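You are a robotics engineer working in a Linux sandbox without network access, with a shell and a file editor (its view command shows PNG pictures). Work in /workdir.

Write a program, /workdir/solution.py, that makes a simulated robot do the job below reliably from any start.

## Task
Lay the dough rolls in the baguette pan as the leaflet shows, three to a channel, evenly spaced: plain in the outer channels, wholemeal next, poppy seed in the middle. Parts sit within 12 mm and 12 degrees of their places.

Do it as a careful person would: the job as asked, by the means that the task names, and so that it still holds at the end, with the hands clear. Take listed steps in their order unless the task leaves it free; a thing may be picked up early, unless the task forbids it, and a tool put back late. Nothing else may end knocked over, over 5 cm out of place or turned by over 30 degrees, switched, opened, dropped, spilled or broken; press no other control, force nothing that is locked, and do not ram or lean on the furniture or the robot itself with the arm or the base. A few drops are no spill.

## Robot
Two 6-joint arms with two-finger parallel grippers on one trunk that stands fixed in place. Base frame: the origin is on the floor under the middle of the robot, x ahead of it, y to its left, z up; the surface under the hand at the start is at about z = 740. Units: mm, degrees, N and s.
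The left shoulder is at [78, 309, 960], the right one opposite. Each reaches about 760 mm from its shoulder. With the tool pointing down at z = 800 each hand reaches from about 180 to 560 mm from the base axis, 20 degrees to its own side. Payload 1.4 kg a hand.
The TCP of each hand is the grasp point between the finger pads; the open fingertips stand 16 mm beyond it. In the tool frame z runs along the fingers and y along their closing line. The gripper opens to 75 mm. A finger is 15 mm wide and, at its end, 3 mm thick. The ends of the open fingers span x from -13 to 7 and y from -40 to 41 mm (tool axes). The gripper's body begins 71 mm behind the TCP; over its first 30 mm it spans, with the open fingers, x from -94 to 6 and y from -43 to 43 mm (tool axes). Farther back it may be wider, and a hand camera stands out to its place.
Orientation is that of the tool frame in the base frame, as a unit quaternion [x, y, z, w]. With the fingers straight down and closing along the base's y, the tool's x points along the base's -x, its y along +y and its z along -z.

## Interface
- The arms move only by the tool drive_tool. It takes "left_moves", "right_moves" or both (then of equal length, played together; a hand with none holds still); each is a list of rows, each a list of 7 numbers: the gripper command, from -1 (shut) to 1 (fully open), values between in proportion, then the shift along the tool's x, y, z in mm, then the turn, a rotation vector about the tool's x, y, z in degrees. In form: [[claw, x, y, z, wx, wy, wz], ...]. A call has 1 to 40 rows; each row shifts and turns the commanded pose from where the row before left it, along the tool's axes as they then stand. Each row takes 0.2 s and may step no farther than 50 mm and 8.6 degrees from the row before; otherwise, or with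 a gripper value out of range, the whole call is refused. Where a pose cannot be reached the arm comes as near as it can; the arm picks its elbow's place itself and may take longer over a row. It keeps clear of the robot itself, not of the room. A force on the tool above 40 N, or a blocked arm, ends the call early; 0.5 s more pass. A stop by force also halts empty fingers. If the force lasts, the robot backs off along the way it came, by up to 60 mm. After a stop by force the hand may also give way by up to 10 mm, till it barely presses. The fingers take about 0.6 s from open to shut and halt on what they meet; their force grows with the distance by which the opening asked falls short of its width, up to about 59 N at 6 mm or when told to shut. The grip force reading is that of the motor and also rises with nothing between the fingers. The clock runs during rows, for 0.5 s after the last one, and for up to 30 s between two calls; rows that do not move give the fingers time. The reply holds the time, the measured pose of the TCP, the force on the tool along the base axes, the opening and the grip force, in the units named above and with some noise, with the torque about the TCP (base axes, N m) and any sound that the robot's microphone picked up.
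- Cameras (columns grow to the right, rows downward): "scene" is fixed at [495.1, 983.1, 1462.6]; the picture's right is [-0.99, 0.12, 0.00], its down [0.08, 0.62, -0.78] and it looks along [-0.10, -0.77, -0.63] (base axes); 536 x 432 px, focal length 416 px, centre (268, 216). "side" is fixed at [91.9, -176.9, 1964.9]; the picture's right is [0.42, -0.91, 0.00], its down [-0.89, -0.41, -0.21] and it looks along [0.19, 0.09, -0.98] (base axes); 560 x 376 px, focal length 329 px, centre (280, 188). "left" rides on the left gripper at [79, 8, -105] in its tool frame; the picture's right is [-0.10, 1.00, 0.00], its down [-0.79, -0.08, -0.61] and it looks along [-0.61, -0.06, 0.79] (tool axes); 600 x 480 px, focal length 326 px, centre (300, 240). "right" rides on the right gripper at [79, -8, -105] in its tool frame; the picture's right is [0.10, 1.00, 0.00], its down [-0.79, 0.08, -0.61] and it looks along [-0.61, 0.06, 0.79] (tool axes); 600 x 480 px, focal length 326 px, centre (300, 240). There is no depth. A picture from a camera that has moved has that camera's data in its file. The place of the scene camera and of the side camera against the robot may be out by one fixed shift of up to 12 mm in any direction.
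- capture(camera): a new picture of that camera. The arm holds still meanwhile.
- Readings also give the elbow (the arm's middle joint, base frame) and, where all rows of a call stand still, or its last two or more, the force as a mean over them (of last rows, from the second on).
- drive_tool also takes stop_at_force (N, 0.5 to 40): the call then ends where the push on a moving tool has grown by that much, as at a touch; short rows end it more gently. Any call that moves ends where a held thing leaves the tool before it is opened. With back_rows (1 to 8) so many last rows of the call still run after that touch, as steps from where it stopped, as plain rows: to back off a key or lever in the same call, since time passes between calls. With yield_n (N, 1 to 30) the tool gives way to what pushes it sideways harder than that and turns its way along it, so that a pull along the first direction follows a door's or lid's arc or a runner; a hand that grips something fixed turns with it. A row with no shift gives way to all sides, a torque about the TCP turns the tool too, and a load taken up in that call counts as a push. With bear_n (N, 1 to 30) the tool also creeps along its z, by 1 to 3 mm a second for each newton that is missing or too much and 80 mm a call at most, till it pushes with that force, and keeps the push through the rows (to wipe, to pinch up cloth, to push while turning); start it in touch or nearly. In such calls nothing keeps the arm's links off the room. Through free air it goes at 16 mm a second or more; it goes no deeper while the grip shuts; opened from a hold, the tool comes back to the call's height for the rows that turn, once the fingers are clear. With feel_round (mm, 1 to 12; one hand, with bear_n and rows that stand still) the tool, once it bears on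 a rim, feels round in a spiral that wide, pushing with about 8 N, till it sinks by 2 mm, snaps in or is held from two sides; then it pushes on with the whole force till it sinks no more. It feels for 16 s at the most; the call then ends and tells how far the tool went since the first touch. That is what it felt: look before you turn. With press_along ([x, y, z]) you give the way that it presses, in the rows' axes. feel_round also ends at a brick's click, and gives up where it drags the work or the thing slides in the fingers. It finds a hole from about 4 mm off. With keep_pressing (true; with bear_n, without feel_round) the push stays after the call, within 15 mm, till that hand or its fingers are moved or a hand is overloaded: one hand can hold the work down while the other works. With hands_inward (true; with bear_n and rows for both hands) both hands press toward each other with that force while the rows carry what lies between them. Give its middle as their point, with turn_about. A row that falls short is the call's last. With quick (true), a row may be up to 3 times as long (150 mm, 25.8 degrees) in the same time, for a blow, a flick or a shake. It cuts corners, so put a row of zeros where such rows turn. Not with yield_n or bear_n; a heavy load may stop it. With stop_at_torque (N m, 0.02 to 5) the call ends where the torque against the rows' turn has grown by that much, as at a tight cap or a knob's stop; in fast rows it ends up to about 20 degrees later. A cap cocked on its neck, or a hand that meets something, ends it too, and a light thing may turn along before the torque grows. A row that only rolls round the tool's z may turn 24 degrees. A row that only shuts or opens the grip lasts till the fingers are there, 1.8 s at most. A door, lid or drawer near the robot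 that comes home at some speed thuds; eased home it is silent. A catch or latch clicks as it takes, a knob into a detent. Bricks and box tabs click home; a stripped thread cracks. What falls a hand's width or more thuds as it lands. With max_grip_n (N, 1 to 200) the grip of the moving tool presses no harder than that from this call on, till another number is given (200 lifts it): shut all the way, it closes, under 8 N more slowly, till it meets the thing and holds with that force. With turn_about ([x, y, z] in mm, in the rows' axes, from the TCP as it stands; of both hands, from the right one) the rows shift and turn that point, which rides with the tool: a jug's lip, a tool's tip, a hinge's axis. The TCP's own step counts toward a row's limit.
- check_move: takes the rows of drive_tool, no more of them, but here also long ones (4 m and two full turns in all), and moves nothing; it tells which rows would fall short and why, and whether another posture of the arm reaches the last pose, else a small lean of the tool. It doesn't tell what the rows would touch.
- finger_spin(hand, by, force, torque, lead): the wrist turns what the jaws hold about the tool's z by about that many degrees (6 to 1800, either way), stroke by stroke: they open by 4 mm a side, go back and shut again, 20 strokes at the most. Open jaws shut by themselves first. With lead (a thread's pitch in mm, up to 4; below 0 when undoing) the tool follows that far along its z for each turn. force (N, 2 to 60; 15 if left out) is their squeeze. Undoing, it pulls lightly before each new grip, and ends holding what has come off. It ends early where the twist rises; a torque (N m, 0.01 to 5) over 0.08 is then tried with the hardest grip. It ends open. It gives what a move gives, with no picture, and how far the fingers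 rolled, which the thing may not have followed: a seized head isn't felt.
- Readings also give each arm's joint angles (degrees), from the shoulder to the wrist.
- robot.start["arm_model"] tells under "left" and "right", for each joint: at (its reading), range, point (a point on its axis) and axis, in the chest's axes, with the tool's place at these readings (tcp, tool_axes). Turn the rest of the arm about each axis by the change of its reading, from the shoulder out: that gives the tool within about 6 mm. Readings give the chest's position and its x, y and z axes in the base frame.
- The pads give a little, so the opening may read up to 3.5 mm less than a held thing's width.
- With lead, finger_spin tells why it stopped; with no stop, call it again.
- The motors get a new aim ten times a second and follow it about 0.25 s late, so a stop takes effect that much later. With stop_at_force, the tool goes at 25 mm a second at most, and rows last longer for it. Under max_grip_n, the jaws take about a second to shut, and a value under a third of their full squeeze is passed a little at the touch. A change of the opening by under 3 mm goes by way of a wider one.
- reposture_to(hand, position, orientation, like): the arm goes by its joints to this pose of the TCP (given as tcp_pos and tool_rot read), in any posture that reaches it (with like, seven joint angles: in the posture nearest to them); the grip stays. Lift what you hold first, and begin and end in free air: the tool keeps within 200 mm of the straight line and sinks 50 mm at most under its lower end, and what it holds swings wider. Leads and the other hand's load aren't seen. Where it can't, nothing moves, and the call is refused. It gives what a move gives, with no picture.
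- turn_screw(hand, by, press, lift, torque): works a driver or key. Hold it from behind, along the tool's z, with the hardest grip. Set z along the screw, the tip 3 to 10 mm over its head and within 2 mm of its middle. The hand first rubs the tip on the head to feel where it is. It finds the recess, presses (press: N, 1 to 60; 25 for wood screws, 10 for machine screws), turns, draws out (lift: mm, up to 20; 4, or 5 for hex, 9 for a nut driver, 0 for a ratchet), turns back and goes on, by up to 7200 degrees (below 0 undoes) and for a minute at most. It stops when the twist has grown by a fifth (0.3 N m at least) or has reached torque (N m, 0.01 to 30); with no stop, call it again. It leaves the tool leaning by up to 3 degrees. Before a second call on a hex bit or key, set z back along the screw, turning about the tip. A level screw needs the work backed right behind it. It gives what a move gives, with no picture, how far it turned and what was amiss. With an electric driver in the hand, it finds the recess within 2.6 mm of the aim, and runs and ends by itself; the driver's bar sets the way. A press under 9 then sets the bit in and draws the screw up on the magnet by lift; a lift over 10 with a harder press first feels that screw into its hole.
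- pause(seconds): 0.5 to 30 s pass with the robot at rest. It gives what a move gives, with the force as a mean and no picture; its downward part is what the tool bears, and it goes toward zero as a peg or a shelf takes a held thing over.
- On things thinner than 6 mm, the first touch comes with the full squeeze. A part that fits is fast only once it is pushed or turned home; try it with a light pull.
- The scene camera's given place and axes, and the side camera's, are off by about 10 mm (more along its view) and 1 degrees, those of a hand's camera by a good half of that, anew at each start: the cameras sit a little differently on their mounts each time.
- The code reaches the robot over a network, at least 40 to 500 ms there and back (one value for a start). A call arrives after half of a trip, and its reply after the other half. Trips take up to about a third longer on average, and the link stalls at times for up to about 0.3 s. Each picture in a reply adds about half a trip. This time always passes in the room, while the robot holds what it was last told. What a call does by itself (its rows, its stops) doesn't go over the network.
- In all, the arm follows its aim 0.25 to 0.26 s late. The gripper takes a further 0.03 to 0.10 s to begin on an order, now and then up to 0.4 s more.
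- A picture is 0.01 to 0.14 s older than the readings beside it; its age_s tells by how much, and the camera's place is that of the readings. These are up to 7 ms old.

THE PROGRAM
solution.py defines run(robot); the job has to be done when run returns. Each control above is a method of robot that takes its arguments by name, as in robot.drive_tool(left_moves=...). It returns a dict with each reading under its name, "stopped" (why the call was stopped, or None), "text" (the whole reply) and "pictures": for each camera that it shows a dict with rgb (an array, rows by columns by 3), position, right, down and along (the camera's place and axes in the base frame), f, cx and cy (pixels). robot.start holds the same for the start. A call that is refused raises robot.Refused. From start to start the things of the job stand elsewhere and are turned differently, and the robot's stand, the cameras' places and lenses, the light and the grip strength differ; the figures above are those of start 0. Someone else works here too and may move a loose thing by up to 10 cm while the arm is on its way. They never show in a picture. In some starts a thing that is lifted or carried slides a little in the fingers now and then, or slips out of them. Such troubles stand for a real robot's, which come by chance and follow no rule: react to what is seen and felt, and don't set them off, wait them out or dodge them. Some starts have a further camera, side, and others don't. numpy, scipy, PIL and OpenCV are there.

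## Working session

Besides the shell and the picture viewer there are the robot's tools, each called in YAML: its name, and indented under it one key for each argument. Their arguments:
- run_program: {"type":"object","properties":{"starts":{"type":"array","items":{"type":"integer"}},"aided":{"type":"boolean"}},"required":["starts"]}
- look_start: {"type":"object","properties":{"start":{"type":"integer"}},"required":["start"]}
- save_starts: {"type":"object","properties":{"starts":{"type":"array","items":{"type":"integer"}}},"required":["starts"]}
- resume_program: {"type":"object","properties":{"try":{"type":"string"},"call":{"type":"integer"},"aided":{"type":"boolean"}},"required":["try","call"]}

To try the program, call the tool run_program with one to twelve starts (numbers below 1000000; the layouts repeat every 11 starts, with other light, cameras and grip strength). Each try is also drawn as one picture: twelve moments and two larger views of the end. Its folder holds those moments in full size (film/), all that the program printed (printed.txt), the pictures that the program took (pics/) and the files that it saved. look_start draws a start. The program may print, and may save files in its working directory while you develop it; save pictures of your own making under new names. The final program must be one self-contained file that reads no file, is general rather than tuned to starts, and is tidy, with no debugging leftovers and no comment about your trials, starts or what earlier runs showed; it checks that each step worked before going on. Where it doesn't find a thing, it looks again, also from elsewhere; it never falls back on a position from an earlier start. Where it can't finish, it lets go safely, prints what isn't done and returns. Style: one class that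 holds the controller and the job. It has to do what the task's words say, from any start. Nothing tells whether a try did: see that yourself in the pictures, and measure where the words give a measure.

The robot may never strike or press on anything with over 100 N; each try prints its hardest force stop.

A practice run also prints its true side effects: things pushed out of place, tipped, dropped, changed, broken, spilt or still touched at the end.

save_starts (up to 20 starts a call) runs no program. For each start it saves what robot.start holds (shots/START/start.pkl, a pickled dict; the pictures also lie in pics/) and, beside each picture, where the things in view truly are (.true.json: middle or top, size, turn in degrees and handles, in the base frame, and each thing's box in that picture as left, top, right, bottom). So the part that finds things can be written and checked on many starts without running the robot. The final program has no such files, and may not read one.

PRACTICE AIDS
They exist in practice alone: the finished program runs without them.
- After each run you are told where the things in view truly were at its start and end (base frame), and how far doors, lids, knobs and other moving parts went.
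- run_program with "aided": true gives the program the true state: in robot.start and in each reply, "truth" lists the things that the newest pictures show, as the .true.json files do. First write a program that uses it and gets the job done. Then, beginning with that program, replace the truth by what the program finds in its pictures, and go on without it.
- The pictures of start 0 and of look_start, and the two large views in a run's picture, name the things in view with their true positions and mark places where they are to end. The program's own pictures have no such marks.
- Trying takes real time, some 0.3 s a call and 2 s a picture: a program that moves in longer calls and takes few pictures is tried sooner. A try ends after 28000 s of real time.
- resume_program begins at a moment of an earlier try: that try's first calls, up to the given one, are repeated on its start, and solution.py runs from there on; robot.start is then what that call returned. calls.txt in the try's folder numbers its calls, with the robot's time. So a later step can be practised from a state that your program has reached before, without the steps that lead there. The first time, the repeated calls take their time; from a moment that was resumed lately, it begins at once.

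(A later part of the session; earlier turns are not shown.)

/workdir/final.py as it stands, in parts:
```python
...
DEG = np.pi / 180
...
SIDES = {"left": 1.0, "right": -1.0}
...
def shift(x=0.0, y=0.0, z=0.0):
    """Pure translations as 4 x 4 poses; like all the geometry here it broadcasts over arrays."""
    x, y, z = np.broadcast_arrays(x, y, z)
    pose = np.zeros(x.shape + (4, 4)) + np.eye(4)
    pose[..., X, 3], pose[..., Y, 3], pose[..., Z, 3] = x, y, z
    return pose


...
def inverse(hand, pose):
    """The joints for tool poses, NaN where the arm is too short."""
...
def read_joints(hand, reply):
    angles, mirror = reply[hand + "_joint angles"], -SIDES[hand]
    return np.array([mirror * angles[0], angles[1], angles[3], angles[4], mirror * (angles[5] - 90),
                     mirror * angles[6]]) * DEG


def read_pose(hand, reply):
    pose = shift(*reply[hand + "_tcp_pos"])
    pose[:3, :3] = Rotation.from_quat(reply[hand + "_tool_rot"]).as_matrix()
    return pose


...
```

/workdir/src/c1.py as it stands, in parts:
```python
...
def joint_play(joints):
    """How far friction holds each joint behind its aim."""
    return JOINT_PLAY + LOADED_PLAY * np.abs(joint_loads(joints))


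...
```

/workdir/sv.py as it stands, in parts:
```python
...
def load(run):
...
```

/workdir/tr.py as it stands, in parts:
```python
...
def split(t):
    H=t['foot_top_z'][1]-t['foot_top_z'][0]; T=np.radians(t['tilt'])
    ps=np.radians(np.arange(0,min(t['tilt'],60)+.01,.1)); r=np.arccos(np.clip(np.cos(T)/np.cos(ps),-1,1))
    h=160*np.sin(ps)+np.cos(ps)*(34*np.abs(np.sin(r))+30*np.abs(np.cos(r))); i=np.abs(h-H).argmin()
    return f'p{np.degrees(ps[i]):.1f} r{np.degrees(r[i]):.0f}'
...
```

```bash
cd /workdir && cat lag.py | head -40; cat > lag4.py <<'EOF'
exec(open('off.py').read())
run,h=sys.argv[1:3]; L=pickle.load(open(f'runs/{run}/log.pkl','rb')); cmd={x:read_pose(x,L[0][2]) for x in SIDES}
for i,(n,k,r) in enumerate(L):
    if n!='drive_tool' or 'time' not in r: continue
    for x in SIDES:
        for row in k.get(x+'_moves',[]):
            s=shift(*row[1:4]); s[:3,:3]=Rotation.from_rotvec(row[4:],degrees=True).as_matrix(); cmd[x]=cmd[x]@s
    if h+'_moves' in k and any(int(a.split('-')[0])<=i<=int(a.split('-')[1]) for a in sys.argv[3:]):
        q=read_joints(h,r); print(i,len(k[h+'_moves']),'q',q/DEG,'lead',(inverse(h,cmd[h])-q)/DEG,'play',(joint_play(q)/DEG)[1:4],'tcp',read_pose(h,r)[:3,3],'cmd-',cmd[h][:3,3]-read_pose(h,r)[:3,3],r['stopped'] and 'STOP')
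    if r['stopped']: cmd={x:read_pose(x,r) for x in SIDES}
EOF
python3 lag4.py 021_start1 left 257-262 275-277 323-325 333-339| sed 's/  */ /g'
```

```text
import pickle,sys,numpy as np
exec(open('src/geo.py').read())
np.set_printoptions(precision=2,suppress=True,linewidth=200)
def data(run):
    L=pickle.load(open(run+'/log.pkl','rb')); S=L[0][2]
    cmd={h:read_pose(h,S) for h in SIDES}; out={h:[] for h in SIDES}; q={h:read_joints(h,S) for h in SIDES}
    for i,(n,k,r) in enumerate(L):
        if n!='drive_tool' or 'time' not in r: continue
        h='left' if 'left_moves' in k else 'right'
        path=[inverse(h,cmd[h])]
        for row in k[h+'_moves']:
            p=shift(*row[1:4]); p[:3,:3]=Rotation.from_rotvec(row[4:],degrees=True).as_matrix(); cmd[h]=cmd[h]@p; path.append(inverse(h,cmd[h]))
        m=read_joints(h,r); bad=bool(r['stopped'] or 'out of reach' in r['text'])
        out[h].append(dict(i=i,path=np.array(path),q0=q[h],q=m,bad=bad,gap=r[h+'_finger_gap'],F=np.array(r.get(h+'_mean force',r[h+'_force'])),pos=np.array(r[h+'_tcp_pos']),cmd=cmd[h][:3,3].copy(),t=r['time']))
        q[h]=m
        if r["stopped"]: cmd={g:read_pose(g,r) for g in SIDES}
        elif bad: cmd[h]=read_pose(h,r)
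    return out
if __name__=='__main__':
    D=data(sys.argv[1])
    for d in D[sys.argv[2]][int(sys.argv[3]):int(sys.argv[4])]:
        print(d['i'],len(d['path'])-1,'B' if d['bad'] else ' ','moved',(d['q']-d['q0'])/DEG,'lead',(d['path'][-1]-d['q'])/DEG,'z',d['pos'][2])
257 12 q [ 10.1 58. 72. 1.6 4.3 -16.1] lead [-1.1 1.8 -4.9 4.6 -3.2 -0.8] play [1.7 1. 1. ] tcp [675.3 384.5 798.1] cmd- [ 5.9 -1.7 0.4] None
259 5 q [ 9.7 69. 56.6 5.3 4.1 -16.5] lead [-0.8 2.5 -5.2 6.8 -2.9 -0.8] play [1.8 1. 1. ] tcp [708.3 386.5 772.3] cmd- [ -4.9 -2.6 -10.4] None
261 7 q [ 10.6 51.5 85.9 -8.4 5.6 -16.8] lead [-0.5 -1.7 -3.1 5.5 -1.6 -0.3] play [1.7 1. 1. ] tcp [650.4 380.4 801.3] cmd- [ 4.4 0.9 22.8] None
275 11 q [ 9.8 58. 72. 1.4 4.5 -15.6] lead [-0.7 1.6 -2.5 4.6 -2.9 -0.7] play [1.7 1. 1. ] tcp [676.8 381. 799.3] cmd- [ -6.3 -0.2 -12.7] None
277 5 q [ 9.7 68.8 56.9 5. 4.4 -16.2] lead [-0.6 2.3 -4.8 6.9 -2.8 -0.5] play [1.8 1. 1. ] tcp [708.1 385.3 772.4] cmd- [ -6.6 -0.2 -11. ] None
323 16 q [ 10. 56.1 73.2 3.9 6. -14.7] lead [-0.7 1.6 -4.1 4. -3.1 0.8] play [1.7 1. 1. ] tcp [666.8 378.3 804.2] cmd- [ 3.7 3. -0.4] None
325 5 q [ 10. 64. 65.9 2. 6. -14.8] lead [ -0.8 4.7 -10.5 10.7 -3.3 -0.9] play [1.8 1. 1. ] tcp [687.6 381.9 773.6] cmd- [ 2.9 0.6 -9.3] STOP
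333 17 q [ 7.6 55.9 65.4 16.5 -0. -14.6] lead [ 0.4 2.1 -1.5 -2.4 0.7 -0.8] play [1.7 1. 1. ] tcp [665. 369.7 825.2] cmd- [11. 2.7 -5.8] None
335 5 q [ 7.7 65.1 59.1 11. -1.2 -14.5] lead [ 0.4 2.2 -2.5 -2.1 -0.5 0.9] play [1.8 1. 1. ] tcp [690.3 377.3 782.7] cmd- [11.7 8.9 -2.5] None
337 5 q [ 7.8 71. 50.5 13.5 -1.1 -14. ] lead [ 0.5 3.2 -3.1 0.1 -0.5 0.8] play [1.9 1. 1. ] tcp [704.6 380.7 768.5] cmd- [ 2.7 8. -14.6] None
338 3 q [ 7.9 72.8 46.8 15.5 -1.1 -14.2] lead [ 0.4 4.2 -4.3 -0.1 -0.5 -0.6] play [1.9 1. 1. ] tcp [708.9 382.4 768.3] cmd- [ 5.4 6.8 -17.6] None
339 8 q [ 7.5 52.5 73.3 10.9 -1.2 -14.5] lead [-0.2 -1.3 0.5 -2.4 -0.7 -0.6] play [1.7 1. 1. ] tcp [652.9 370.5 821.9] cmd- [ 9.4 0.3 16.3] None
```

```bash
cd /workdir; ls; wc -l src/*; cat build.sh; cat src/c1.py
```

```text
arm.py
bench.pkl
build.sh
cal.py
cal2.py
cal3.py
cam.py
cam2.py
cam3.py
cam4.py
cam5.py
cams7.pkl
col.pkl
d1.py
d2.py
d3.py
ed.py
ev.py
ev2.py
ev3.py
ev_018_start0.pkl
ev_018_start5.pkl
exp6.py
exp7.py
exp8.py
exp9.py
eyes.pkl
final.py
fits.pkl
hist.py
lag.py
lag2.py
lag3.py
lag4.py
m.py
mos.py
o1.txt
o2.txt
off.py
old
pics
pv.py
rd.py
replay.py
runs
see.py
shots
sm.py
solution.py
src
start0
stats.pkl
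stats0.pkl
stats6.pkl
sv.py
sv2.py
sv3.py
sv4.py
sv5.py
sv6.py
sv7.py
sv8.py
t_a.py
t_b.py
t_c.py
t_c2.py
t_d.py
t_e.py
t_f.py
t_fing.py
t_g.py
t_h.py
t_leaf.py
t_p.py
t_plat.py
t_q.py
t_s.py
t_shape.py
t_top.py
tcp.py
tr.py
v
var1.py
where.py
z.py
z2.py
  149 src/c1.py
  317 src/c2.py
  109 src/c3.py
   85 src/c4.py
  185 src/c5.py
  222 src/c6.py
   97 src/dev.py
   85 src/edge.py
  197 src/find.py
  125 src/geo.py
   11 src/log.py
    1 src/order
  105 src/plan.py
   85 src/shapes.py
   76 src/vis.py
 1849 total
#!/bin/bash
cd /workdir/src; cat $(for f in $(cat order); do echo $f.py; done) > ../final.py; cd ..
if [ "$1" = final ]; then cp final.py solution.py; else cat final.py src/dev.py $1 > solution.py; fi
python3 -c "import ast;ast.parse(open('solution.py').read())"


def spreads(mm, degrees):
    return np.r_[np.broadcast_to(mm, 3), np.broadcast_to(degrees, 3) * DEG]


def joint_loads(joints):
    """The pull of gravity on each joint, about 1 with the arm stretched out level."""
    _, shoulder, elbow, wrist, yaw, roll = np.moveaxis(joints, -1, 0)
    hand = np.sin(shoulder + elbow + wrist) * np.cos(yaw)
    fore = 0.7 * np.sin(shoulder + elbow - 0.24) + 0.3 * hand
    return np.stack([0 * yaw, 0.5 * np.sin(shoulder) + 0.5 * fore, fore, hand, np.sin(yaw), 0 * roll], -1)


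def joint_play(joints):
    """How far friction holds each joint behind its aim."""
    return JOINT_PLAY + LOADED_PLAY * np.abs(joint_loads(joints))


def joint_errors(joints, errors):
    return errors[..., OFFSET, :] + errors[..., FLEX, :] * joint_loads(joints) + errors[..., DRIFT, :]


def foot_error(hand, errors):
    shoulder = SHOULDER * [1, SIDES[hand], 1]
    return shift(*shoulder) @ pose_from(errors[..., FOOT, :]) @ shift(*-shoulder)


def true_tool(hand, joints, errors):
    return foot_error(hand, errors) @ forward(hand, joints + joint_errors(joints, errors))


# An arm's errors: its joints' offsets, their flex under load, what changes with posture, how the whole arm
# stands, and how the camera sits on its mount.
OFFSET, FLEX, DRIFT, FOOT, MOUNT = range(5)
ARM_MEANS = np.array([[0] * 6, [0, 0.65, 0.6, 0.85, -0.7, 0], [0] * 6, [0, 0, 0, 0, -0.8, 0], [0] * 6]) * DEG
ARM_SPREADS = np.array([np.array([0.8, 1.6, 1.2, 2.1, 2.1, 2.4]) * DEG, np.array([0.01, 0.9, 0.7, 0.5, 0.3, 0.01]) * DEG,
                        np.array([0.22, 0.2, 0.28, 0.3, 0.24, 0.28]) * DEG, spreads([11, 3, 2], [0.2, 0.9, 0.25]),
                        spreads(5.0, 0.5)])
# A perturbation of each of them in turn, after a first row of none.
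NUDGES = np.eye(ARM_SPREADS.size + 1)[:, 1:].reshape(-1, *ARM_SPREADS.shape) * 1e-4
MOST_TRIES, MOST_LOOKS, MOST_SEARCHES, MOST_STEPS = 9, 5, 40, 200
EDGE_NOISE = {"pan": 2.0, "board": 2.5, "fingers": 4.0, "poppy": 1.8, "plain": 1.2, "wholemeal": 1.2}


class Baker:
    """Both arms' controller, and the job of filling the pan."""

    def __init__(self, robot):
        self.robot = robot
        self.reply = robot.start
        self.rng = np.random.default_rng(0)
        self.mean, self.cov, self.free_blocks = np.zeros((0, 6)), np.zeros((0, 0)), []
        self.pan, self.leaflet, self.boards, self.rolls = None, None, [], []
        self.lost, self.unseen, self.last_view = [], np.ones(len(SPOTS)), None
        self.arms = {}
        for hand in SIDES:
            joints = read_joints(hand, robot.start)
            self.arms[hand] = SimpleNamespace(
                aim=joints, gap=75.0, held=None, seen_at=joints,
                mount=np.linalg.inv(read_pose(hand, robot.start)) @ view_of(robot.start["pictures"][hand]).eye,
                blocks=list(map(self.new_block, ARM_MEANS, ARM_SPREADS)))
            self.arms[hand].fingers = SimpleNamespace(kind="fingers", block=self.arms[hand].blocks[MOUNT])
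            self.trust_readings(hand)
            self.arms[hand].open_view = self.view_from(hand, robot.start["pictures"][hand])

    # ---- What is known: one joint Gaussian over the arms' errors and the poses of all things, six numbers a block.

    def new_block(self, values, spread):
        if not self.free_blocks:
            self.free_blocks.append(len(self.mean))
            self.mean, self.cov = np.pad(self.mean, ((0, 1), (0, 0))), np.pad(self.cov, (0, 6))
        block = self.free_blocks.pop()
        self.set_block(block, values, spread)
        return block

    def set_block(self, block, values, spread):
        index = np.arange(6) + 6 * block
        self.mean[block] = values
        self.cov[index], self.cov[:, index] = 0, 0
        self.cov[index, index] = np.asarray(spread) ** 2

    def new_thing(self, kind, values, spread, **more):
        return SimpleNamespace(kind=kind, pieces=pieces_of(kind), block=self.new_block(values, spread), **more)

    def forget(self, thing):
        self.rolls = without(self.rolls, [thing])
        self.free_blocks.append(thing.block)

    def spread_of(self, thing):
        return np.sqrt(np.diag(self.cov)).reshape(-1, 6)[thing.block]

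    def pose_of(self, thing):
        return pose_from(self.mean[thing.block])

    def level_pose(self, roll):
        return pose_from(self.mean[roll.block] * [1, 1, 1, 1, 1, 0])

    def observe(self, rows, values, spread):
        """Takes in that these linear functions of the state have about these values."""
        gain = self.cov @ rows.T @ np.linalg.inv(rows @ self.cov @ rows.T + np.diag(np.square(spread)))
        self.mean = self.mean + (gain @ (values - rows @ self.mean.ravel())).reshape(-1, 6)
        self.cov = self.cov - gain @ rows @ self.cov

    def entries(self, block, entries=range(6)):
        return np.eye(self.mean.size)[6 * block + np.array(entries)]

    def trust_readings(self, hand):
        """Takes in that the tool's position reads right on average over the table."""
        blocks = self.arms[hand].blocks
        joints = inverse(hand, station(hand, *grid([-35, 0, 35], [250, 450]).T, 850, 0, 0))
        misses = (true_tool(hand, joints, self.mean[blocks] + NUDGES[:, None]) - forward(hand, joints))[..., :3, 3].mean(1)
        rows = (misses[1:] - misses[0]).T / 1e-4 @ np.concatenate([self.entries(block) for block in blocks])
        self.observe(rows, rows @ self.mean.ravel() - misses[0], [1.5] * 3)

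    def tool(self, hand, joints=None):
        """Where the tool truly is, now or at other readings of the joints."""
        joints = read_joints(hand, self.reply) if joints is None else joints
        return true_tool(hand, joints, self.mean[self.arms[hand].blocks])

    def joints_for(self, hand, pose):
        """What the joints have to read for the tool to be truly at a pose."""
        errors = self.mean[self.arms[hand].blocks]
        joints = inverse(hand, np.linalg.inv(foot_error(hand, errors)) @ pose)
        return joints - joint_errors(joints - joint_errors(joints, errors), errors)

    def drift(self, hand, joints):
        """Forgets the part of the joints' errors that changes from posture to posture."""
        arm = self.arms[hand]
        moved = np.abs(joints - arm.seen_at)
        keep = np.exp(-moved / (20 * DEG) - moved.max() / (90 * DEG) - 0.03)
        index = np.arange(6) + 6 * arm.blocks[DRIFT]
        self.mean[arm.blocks[DRIFT]] *= keep
        self.cov[index] *= keep[:, None]
        self.cov[:, index] *= keep
        self.cov[index, index] += ARM_SPREADS[DRIFT] ** 2 * (1 - keep ** 2)
        arm.seen_at = joints

    def heights(self, rolls=()):
        """The height map of the table with the pan, the leaflet behind it, the boards and these rolls."""
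        heights, pan = np.full(MAP_SHAPE, TABLE, np.float32), self.pose_of(self.pan)
        stamp(heights, pan, PAN_HALF, lambda x, y: pan_height(x))
        stamp(heights, self.leaflet @ shift(150), (150, LEAFLET_HALF),
              lambda x, y: np.minimum((x + 150) * LEAFLET_SLOPE, LEAFLET_TOP))
        for board in self.boards:
            stamp(heights, self.pose_of(board), BOARD_HALF, lambda x, y: BOARD_TOP)
        for roll in rolls:
            stamp(heights, self.level_pose(roll), (ROLL_HALF, ROLL_WIDE), roll_top)
        return heights
```

```bash
cd /workdir; cat src/c3.py; cat src/dev.py
```

```text
    # ---- Moving.

    def send(self, hand, rows):
        """Plays rows; False if they were cut short, and the aims are then set to what the robot holds."""
        for first in range(0, len(rows), 40):
            self.reply = self.robot.drive_tool(**{hand + "_moves": rows[first:first + 40]}, max_grip_n=GRIP_FORCE)
            if self.reply["stopped"]:
                for name, arm in self.arms.items():
                    arm.aim = read_joints(name, self.reply)
                return False
            if "out of reach" in self.reply["text"]:
                now = read_joints(hand, self.reply)
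                self.arms[hand].aim = now + np.clip(self.arms[hand].aim - now, -joint_play(now), joint_play(now))
                return False
        return True

    def drive(self, hand, goals, stride=45.0, rest=2):
        """Moves through these readings of the joints, aiming each joint ahead by what its friction holds it back."""
        arm, now = self.arms[hand], read_joints(hand, self.reply)
        path, lead = [arm.aim], arm.aim - now
        for goal in goals:
            way, play = goal - now, joint_play(goal)
            goes_on = (lead * np.sign(way) > 0.6 * play) & (np.abs(lead) < 1.5 * play) & (np.abs(way).max() < 15 * DEG)
            stays = (np.abs(way) < 0.06 * DEG) & (np.abs(lead) < 1.5 * play)
            lead = np.where(goes_on | stays, lead, play * np.sign(way) * (0.8 + 0.2 * ramp(np.abs(way), 0, DEG)))
            path.append(np.clip(goal + lead, JOINT_LOW, JOINT_HIGH))
            now = goal
        claw, arm.aim = arm.gap / 37.5 - 1, path[-1]
        return self.send(hand, rows_along(hand, path, claw, stride) + [[claw, 0, 0, 0, 0, 0, 0]] * rest)

    def set_gap(self, hand, gap):
        self.arms[hand].gap = gap
        self.send(hand, [[gap / 37.5 - 1, 0, 0, 0, 0, 0, 0]] * 2)
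        return self.reply[hand + "_finger_gap"]

    def line(self, hand, pose, stride=20.0):
        """Moves the tool straight to a pose."""
        start = self.tool(hand)
        count = int(np.linalg.norm(pose[:3, 3] - start[:3, 3]) / 20) + 1
        goals = self.joints_for(hand, np.array([blend(start, pose, (i + 1) / count) for i in range(count)]))
        return joint_margin(goals).min() > 0 and self.drive(hand, goals, stride)

    def miss(self, hand, pose):
        return np.linalg.norm(self.tool(hand)[:3, 3] - pose[:3, 3])

    def ease_to(self, hand, pose):
        """Comes down to a pose along the fingers, making up for the arm's lag; whether it got there."""
        if not (self.line(hand, pose @ shift(z=-9), 14) and self.line(hand, pose, 8)):
            return False
        for _ in range(2):
            if 2 < self.miss(hand, pose) < 10 and not self.line(hand, pose, 8):
                break
        return self.miss(hand, pose) < 7.5

    def back_off(self, hand):
        """Draws the hand back along its fingers, or straight up where that is out of reach."""
        tool = self.tool(hand)
        for pose in (tool @ shift(z=-HOVER), shift(z=HOVER) @ tool, tool @ shift(z=-HOVER / 2)):
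            if joint_margin(self.joints_for(hand, pose)) > 0:
                return self.line(hand, pose)
        return False

    def obstacles(self, but=None):
        return cv2.dilate(self.heights(self.lying(but)), np.ones((3, 3)))

    def room(self, hand, joints, points, heights):
        """The room that the hand has at these readings, both truly and as the robot's own guard sees it."""
        return np.minimum(room_above(heights, self.tool(hand, joints), points), guard_room(hand, joints, points))

    def hand_points(self, hand):
        arm = self.arms[hand]
        points = gripper_points(max(arm.gap, self.reply[hand + "_finger_gap"]))
        if arm.held:
            skin = carry(self.pose_of(arm.held), roll_skin(span(78, 9))[:, ::8].reshape(-1, 3))
            points = np.r_[points, np.c_[skin, np.full(len(skin), -0.1)]]
        return points

    def travel(self, hand, goal):
        """Goes to a posture by the lowest way that is clear of everything, with the other arm parked."""
        for other in without(SIDES, [hand]):
            self.park(other)
        return self.swing_to(hand, goal)

    def park(self, hand):
        goal = PARK * [SIDES[hand], 1, 1, 1, 1, 1]
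        if np.abs(read_joints(hand, self.reply) - goal).max() > 8 * DEG:
            self.swing_to(hand, goal)

    def swing_to(self, hand, goal):
        now, stride = read_joints(hand, self.reply), 35 if self.arms[hand].held else 48
        if joint_margin(goal) < 0:
            return False
        if self.pan is None:
            return self.drive(hand, [goal], stride)
        heights = cv2.dilate(self.heights(self.lying()), np.ones((9, 9)))
        points, best = self.hand_points(hand), (-np.inf, None)
        wanted = min(18, self.room(hand, np.array([now, goal]), points, heights).min() - 1)
        middle = inverse(hand, station(hand, 10, 330, 1010, 8, 0))
        ways = [[]] + [[end + share * (middle - end) * [0, 1, 1, 1, 1, 0] for end in (now, goal)]
                       for share in (0.2, 0.4, 0.7, 1.0)]
        for way in ways + [[middle], [ways[-1][0], middle, ways[-1][1]]]:
            path = [now, *way, goal]
            joints = np.concatenate([np.linspace(a, b, 14) for a, b in zip(path, path[1:])])
            room = self.room(hand, joints, points, heights).min()
            best = max(best, (room, path[1:]), key=lambda option: option[0])
            if room >= wanted:
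                break
        return self.drive(hand, best[1], stride, rest=3)


# ======== development harness
import pickle as _pickle, time as _time, traceback as _tb
np.set_printoptions(precision=1, suppress=True, linewidth=200)
TRACE = []; LIMIT = [240]
class Enough(BaseException): pass
class Logged:
    def __init__(self, robot):
        self._r = robot; self.Refused = robot.Refused; self.start = robot.start; self.log = [('start', {}, robot.start)]
        self.truth = robot.start.get('truth', []); self.pics = 0
    def __getattr__(self, name):
        def call(**kw):
            try: r = getattr(self._r, name)(**kw)
            except self.Refused as e:
                self.log.append((name, kw, {'refused': str(e)})); TRACE.append(f'   REFUSED {name} {e}'); raise
            self.log.append((name, kw, {**r, 'pictures': {c: {**p, 'rgb': None} for c, p in r.get('pictures', {}).items()}}))
            if self.pics > LIMIT[0]: raise Enough()
            if name == 'capture': self.truth = r.get('truth', []); self.pics += 1
            if r.get('stopped') or 'out of reach' in r['text']:
                TRACE.append(f"   STOP call {len(self.log)-1} {r['stopped']} " + ' '.join(l for l in r['text'].split('\n') if 'reach' in l)[:200])
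            elif 'sound' in r['text'] or 'heard' in r['text']:
                TRACE.append('   SOUND ' + ' '.join(l for l in r['text'].split('\n') if 'sound' in l or 'heard' in l)[:100])
            return r
        return call
def _axis(t): return np.array(t['centre'], float) - [0, 0, 1.7 * np.cos(t['tilt'] * DEG)]
def _vs(B, roll):
    arm = [h for h, a in B.arms.items() if a.held is roll]
    pose = (B.tool(arm[0]) if arm else np.eye(4)) @ B.pose_of(roll); m = values_of(pose)
    tilt = '' if roll.belief is None else f' t{m[5]/DEG:.0f}({chance_near(roll.belief, TILTS[roll.belief.argmax()], 9*DEG):.2f})'
    s = f'{roll.kind[:2]}{m[:3].round()} y{m[3]/DEG:.0f} p{m[4]/DEG:.0f}{tilt}'
    T = [t for t in B.robot.truth if 'roll' in t['name']]
    if T:
        t = min(T, key=lambda t: np.linalg.norm(_axis(t) - m[:3]))
        s += f" |err{m[:3]-_axis(t)} y{wrapped(m[3]-t['yaw']*DEG, np.pi)/DEG:.0f} T{t['tilt']}"
    return s
def _say(B, text): TRACE.append(f"{B.reply['time']:6.1f} c{len(B.robot.log)-1} p{B.robot.pics} {text}")
def _wrap(name, before=None, after=None):
    f = getattr(Baker, name, None)
    if f is None: return
    def g(self, *a, **k):
        if before: before(self, *a, **k)
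        t0 = _time.process_time(); r = f(self, *a, **k); self.took = _time.process_time() - t0
        if after: after(self, r, *a, **k)
        return r
    setattr(Baker, name, g)
def _map(B, r, *a):
    if not r: return _say(B, 'map failed')
    p = [t for t in B.robot.start.get('truth', []) if 'pan' in t['name']]
    _say(B, f'map pan {B.mean[B.pan.block,:2]} y{B.mean[B.pan.block,3]/DEG:.1f} true {p[0]["centre"] if p else ""} rolls {len(B.rolls)}')
def _tool(B, hand):
    t = B.tool(hand); return f'{t[:3,3]} lean{np.arcsin(t[Z,Y])/DEG:.0f} pitch{np.arcsin(t[Z,X])/DEG:.0f}'
def _step(B, s, *a):
    if not s: _say(B, f'no step ({B.took:.0f}s); rolls {len(B.rolls)} todo {[p.number for p in B.still_to_do()[1]]}')
    elif not s.hand: _say(B, f'STUDY {_vs(B, s.roll)} ({B.took:.0f}s)')
    else:
        g = B.level_pose(s.roll) @ s.grip
        _say(B, f"PLAN {s.hand} {_vs(B, s.roll)} -> {s.place.number if s.place else 'board' if s.tow is None else 'tow'} try{s.roll.tries} cost{s.cost:.1f} s{s.grip[X,3]:.0f} lean{np.arcsin(g[Z,Y])/DEG:.0f} pitch{np.arcsin(g[Z,X])/DEG:.0f} depth{s.depth:.1f} gap{s.gap:.0f} ({B.took:.0f}s)")
def _look(B, view, hand, *a, **k):
    S = getattr(view, 'sights', []); near = min(B.rolls, key=lambda r: -1 if r is B.arms[hand].held else 1e9 if any(r is x.held for x in B.arms.values()) else np.linalg.norm(B.mean[r.block,:3] - B.tool(hand)[:3,3]), default=None)
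    f = ' '.join(f'{s.thing.kind[:2]}{s.found.mean()*100:.0f}' + ('?' if getattr(s.thing, 'doubted', 0) else '') + ('*' if s.thing is near else '') for s in S)
    _say(B, f"  look {hand[0]} n{len(B.rolls)} [{f}] {_vs(B, near) if near else ''}")
def _forget(B, t):
    if any(t is r for r in B.rolls) and B.pan: _say(B, f'  forget {_vs(B, t)}')
_wrap('map_table', after=_map); _wrap('next_step', after=_step); _wrap('look', after=_look); _wrap('forget', before=_forget)
_wrap('ease_to', after=lambda B, r, hand, pose, *a, **k: _say(B, f"  ease {r} miss{B.tool(hand)[:3,3]-pose[:3,3]} {_tool(B, hand)} F{np.array(B.reply[hand+'_force'])}"))
_wrap('set_gap', after=lambda B, r, hand, gap: _say(B, f"  gap {gap:.0f} -> {r}"))
_wrap('grasp', after=lambda B, r, plan: _say(B, f"  pick {r} gap {B.reply[plan.hand+'_finger_gap']}"))
_wrap('seek_rolls', before=lambda B: _say(B, 'seek'))
_wrap('slide_pan', after=lambda B, r, *a: _say(B, f'slid {a} pan {B.mean[B.pan.block,:2]} y{B.mean[B.pan.block,3]/DEG:.1f} true {[(t["name"], t["centre"], t["yaw"]) for t in B.robot.truth if "roll" not in t["name"]]}'))
def _modes(b):
    c = chances(b); out = []
    for _ in range(3):
        i = np.argmax([c[np.abs(wrapped(TILTS - t)) < 13 * DEG].sum() + c[j] for j, t in enumerate(TILTS)]); m = np.abs(wrapped(TILTS - TILTS[i])) < 13 * DEG
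        if c[m].sum() > 0.02: out.append(f'{TILTS[i]/DEG:.0f}:{c[m].sum():.2f}')
        c = c * ~m
    return ' '.join(out)
def _studied(B, r, roll):
    if without([roll], B.rolls): return
    e = (np.linalg.inv(B.level_pose(roll)) @ B.last_view.eye)[:3, 3]; s = [s for s in B.last_view.sights if s.thing is roll]
    _say(B, f"  studied from {np.arctan2(-e[1], e[2])/DEG:.0f} r{np.linalg.norm(e):.0f} found {s[0].found.mean() if s else 0:.2f} share {s[0].share if s else 0:.2f} -> {_modes(roll.belief)} | {_vs(B, roll).split('|')[-1]}")
_wrap('study', after=_studied)
_wrap('inspect', before=lambda B: _say(B, 'inspect'))
def _table(B):
    out = []; pan = getattr(B.robot, 'true_pan', None)
    for place in B.places():
        R = [r for r in B.rolls if np.linalg.norm((B.pose_of(r) - place.pose)[:2, 3]) < 40]
        if R: out.append(f"{place.number}:{(B.pose_of(R[0]) - place.pose)[:2, 3]}")
    _say(B, 'estimated offsets ' + ' '.join(out))
def run(robot):
    L = Logged(robot); B = Baker(L); run.B = B
    try: B.run()
    except Enough: print('picture limit')
    except Exception: TRACE.append(_tb.format_exc()); print(_tb.format_exc()[-900:])
    if B.pan: _table(B)
    if type(robot).__name__ != 'Replay':
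        _pickle.dump(L.log, open('log.pkl', 'wb')); open('trace.txt', 'w').write('\n'.join(TRACE) + '\n')
```

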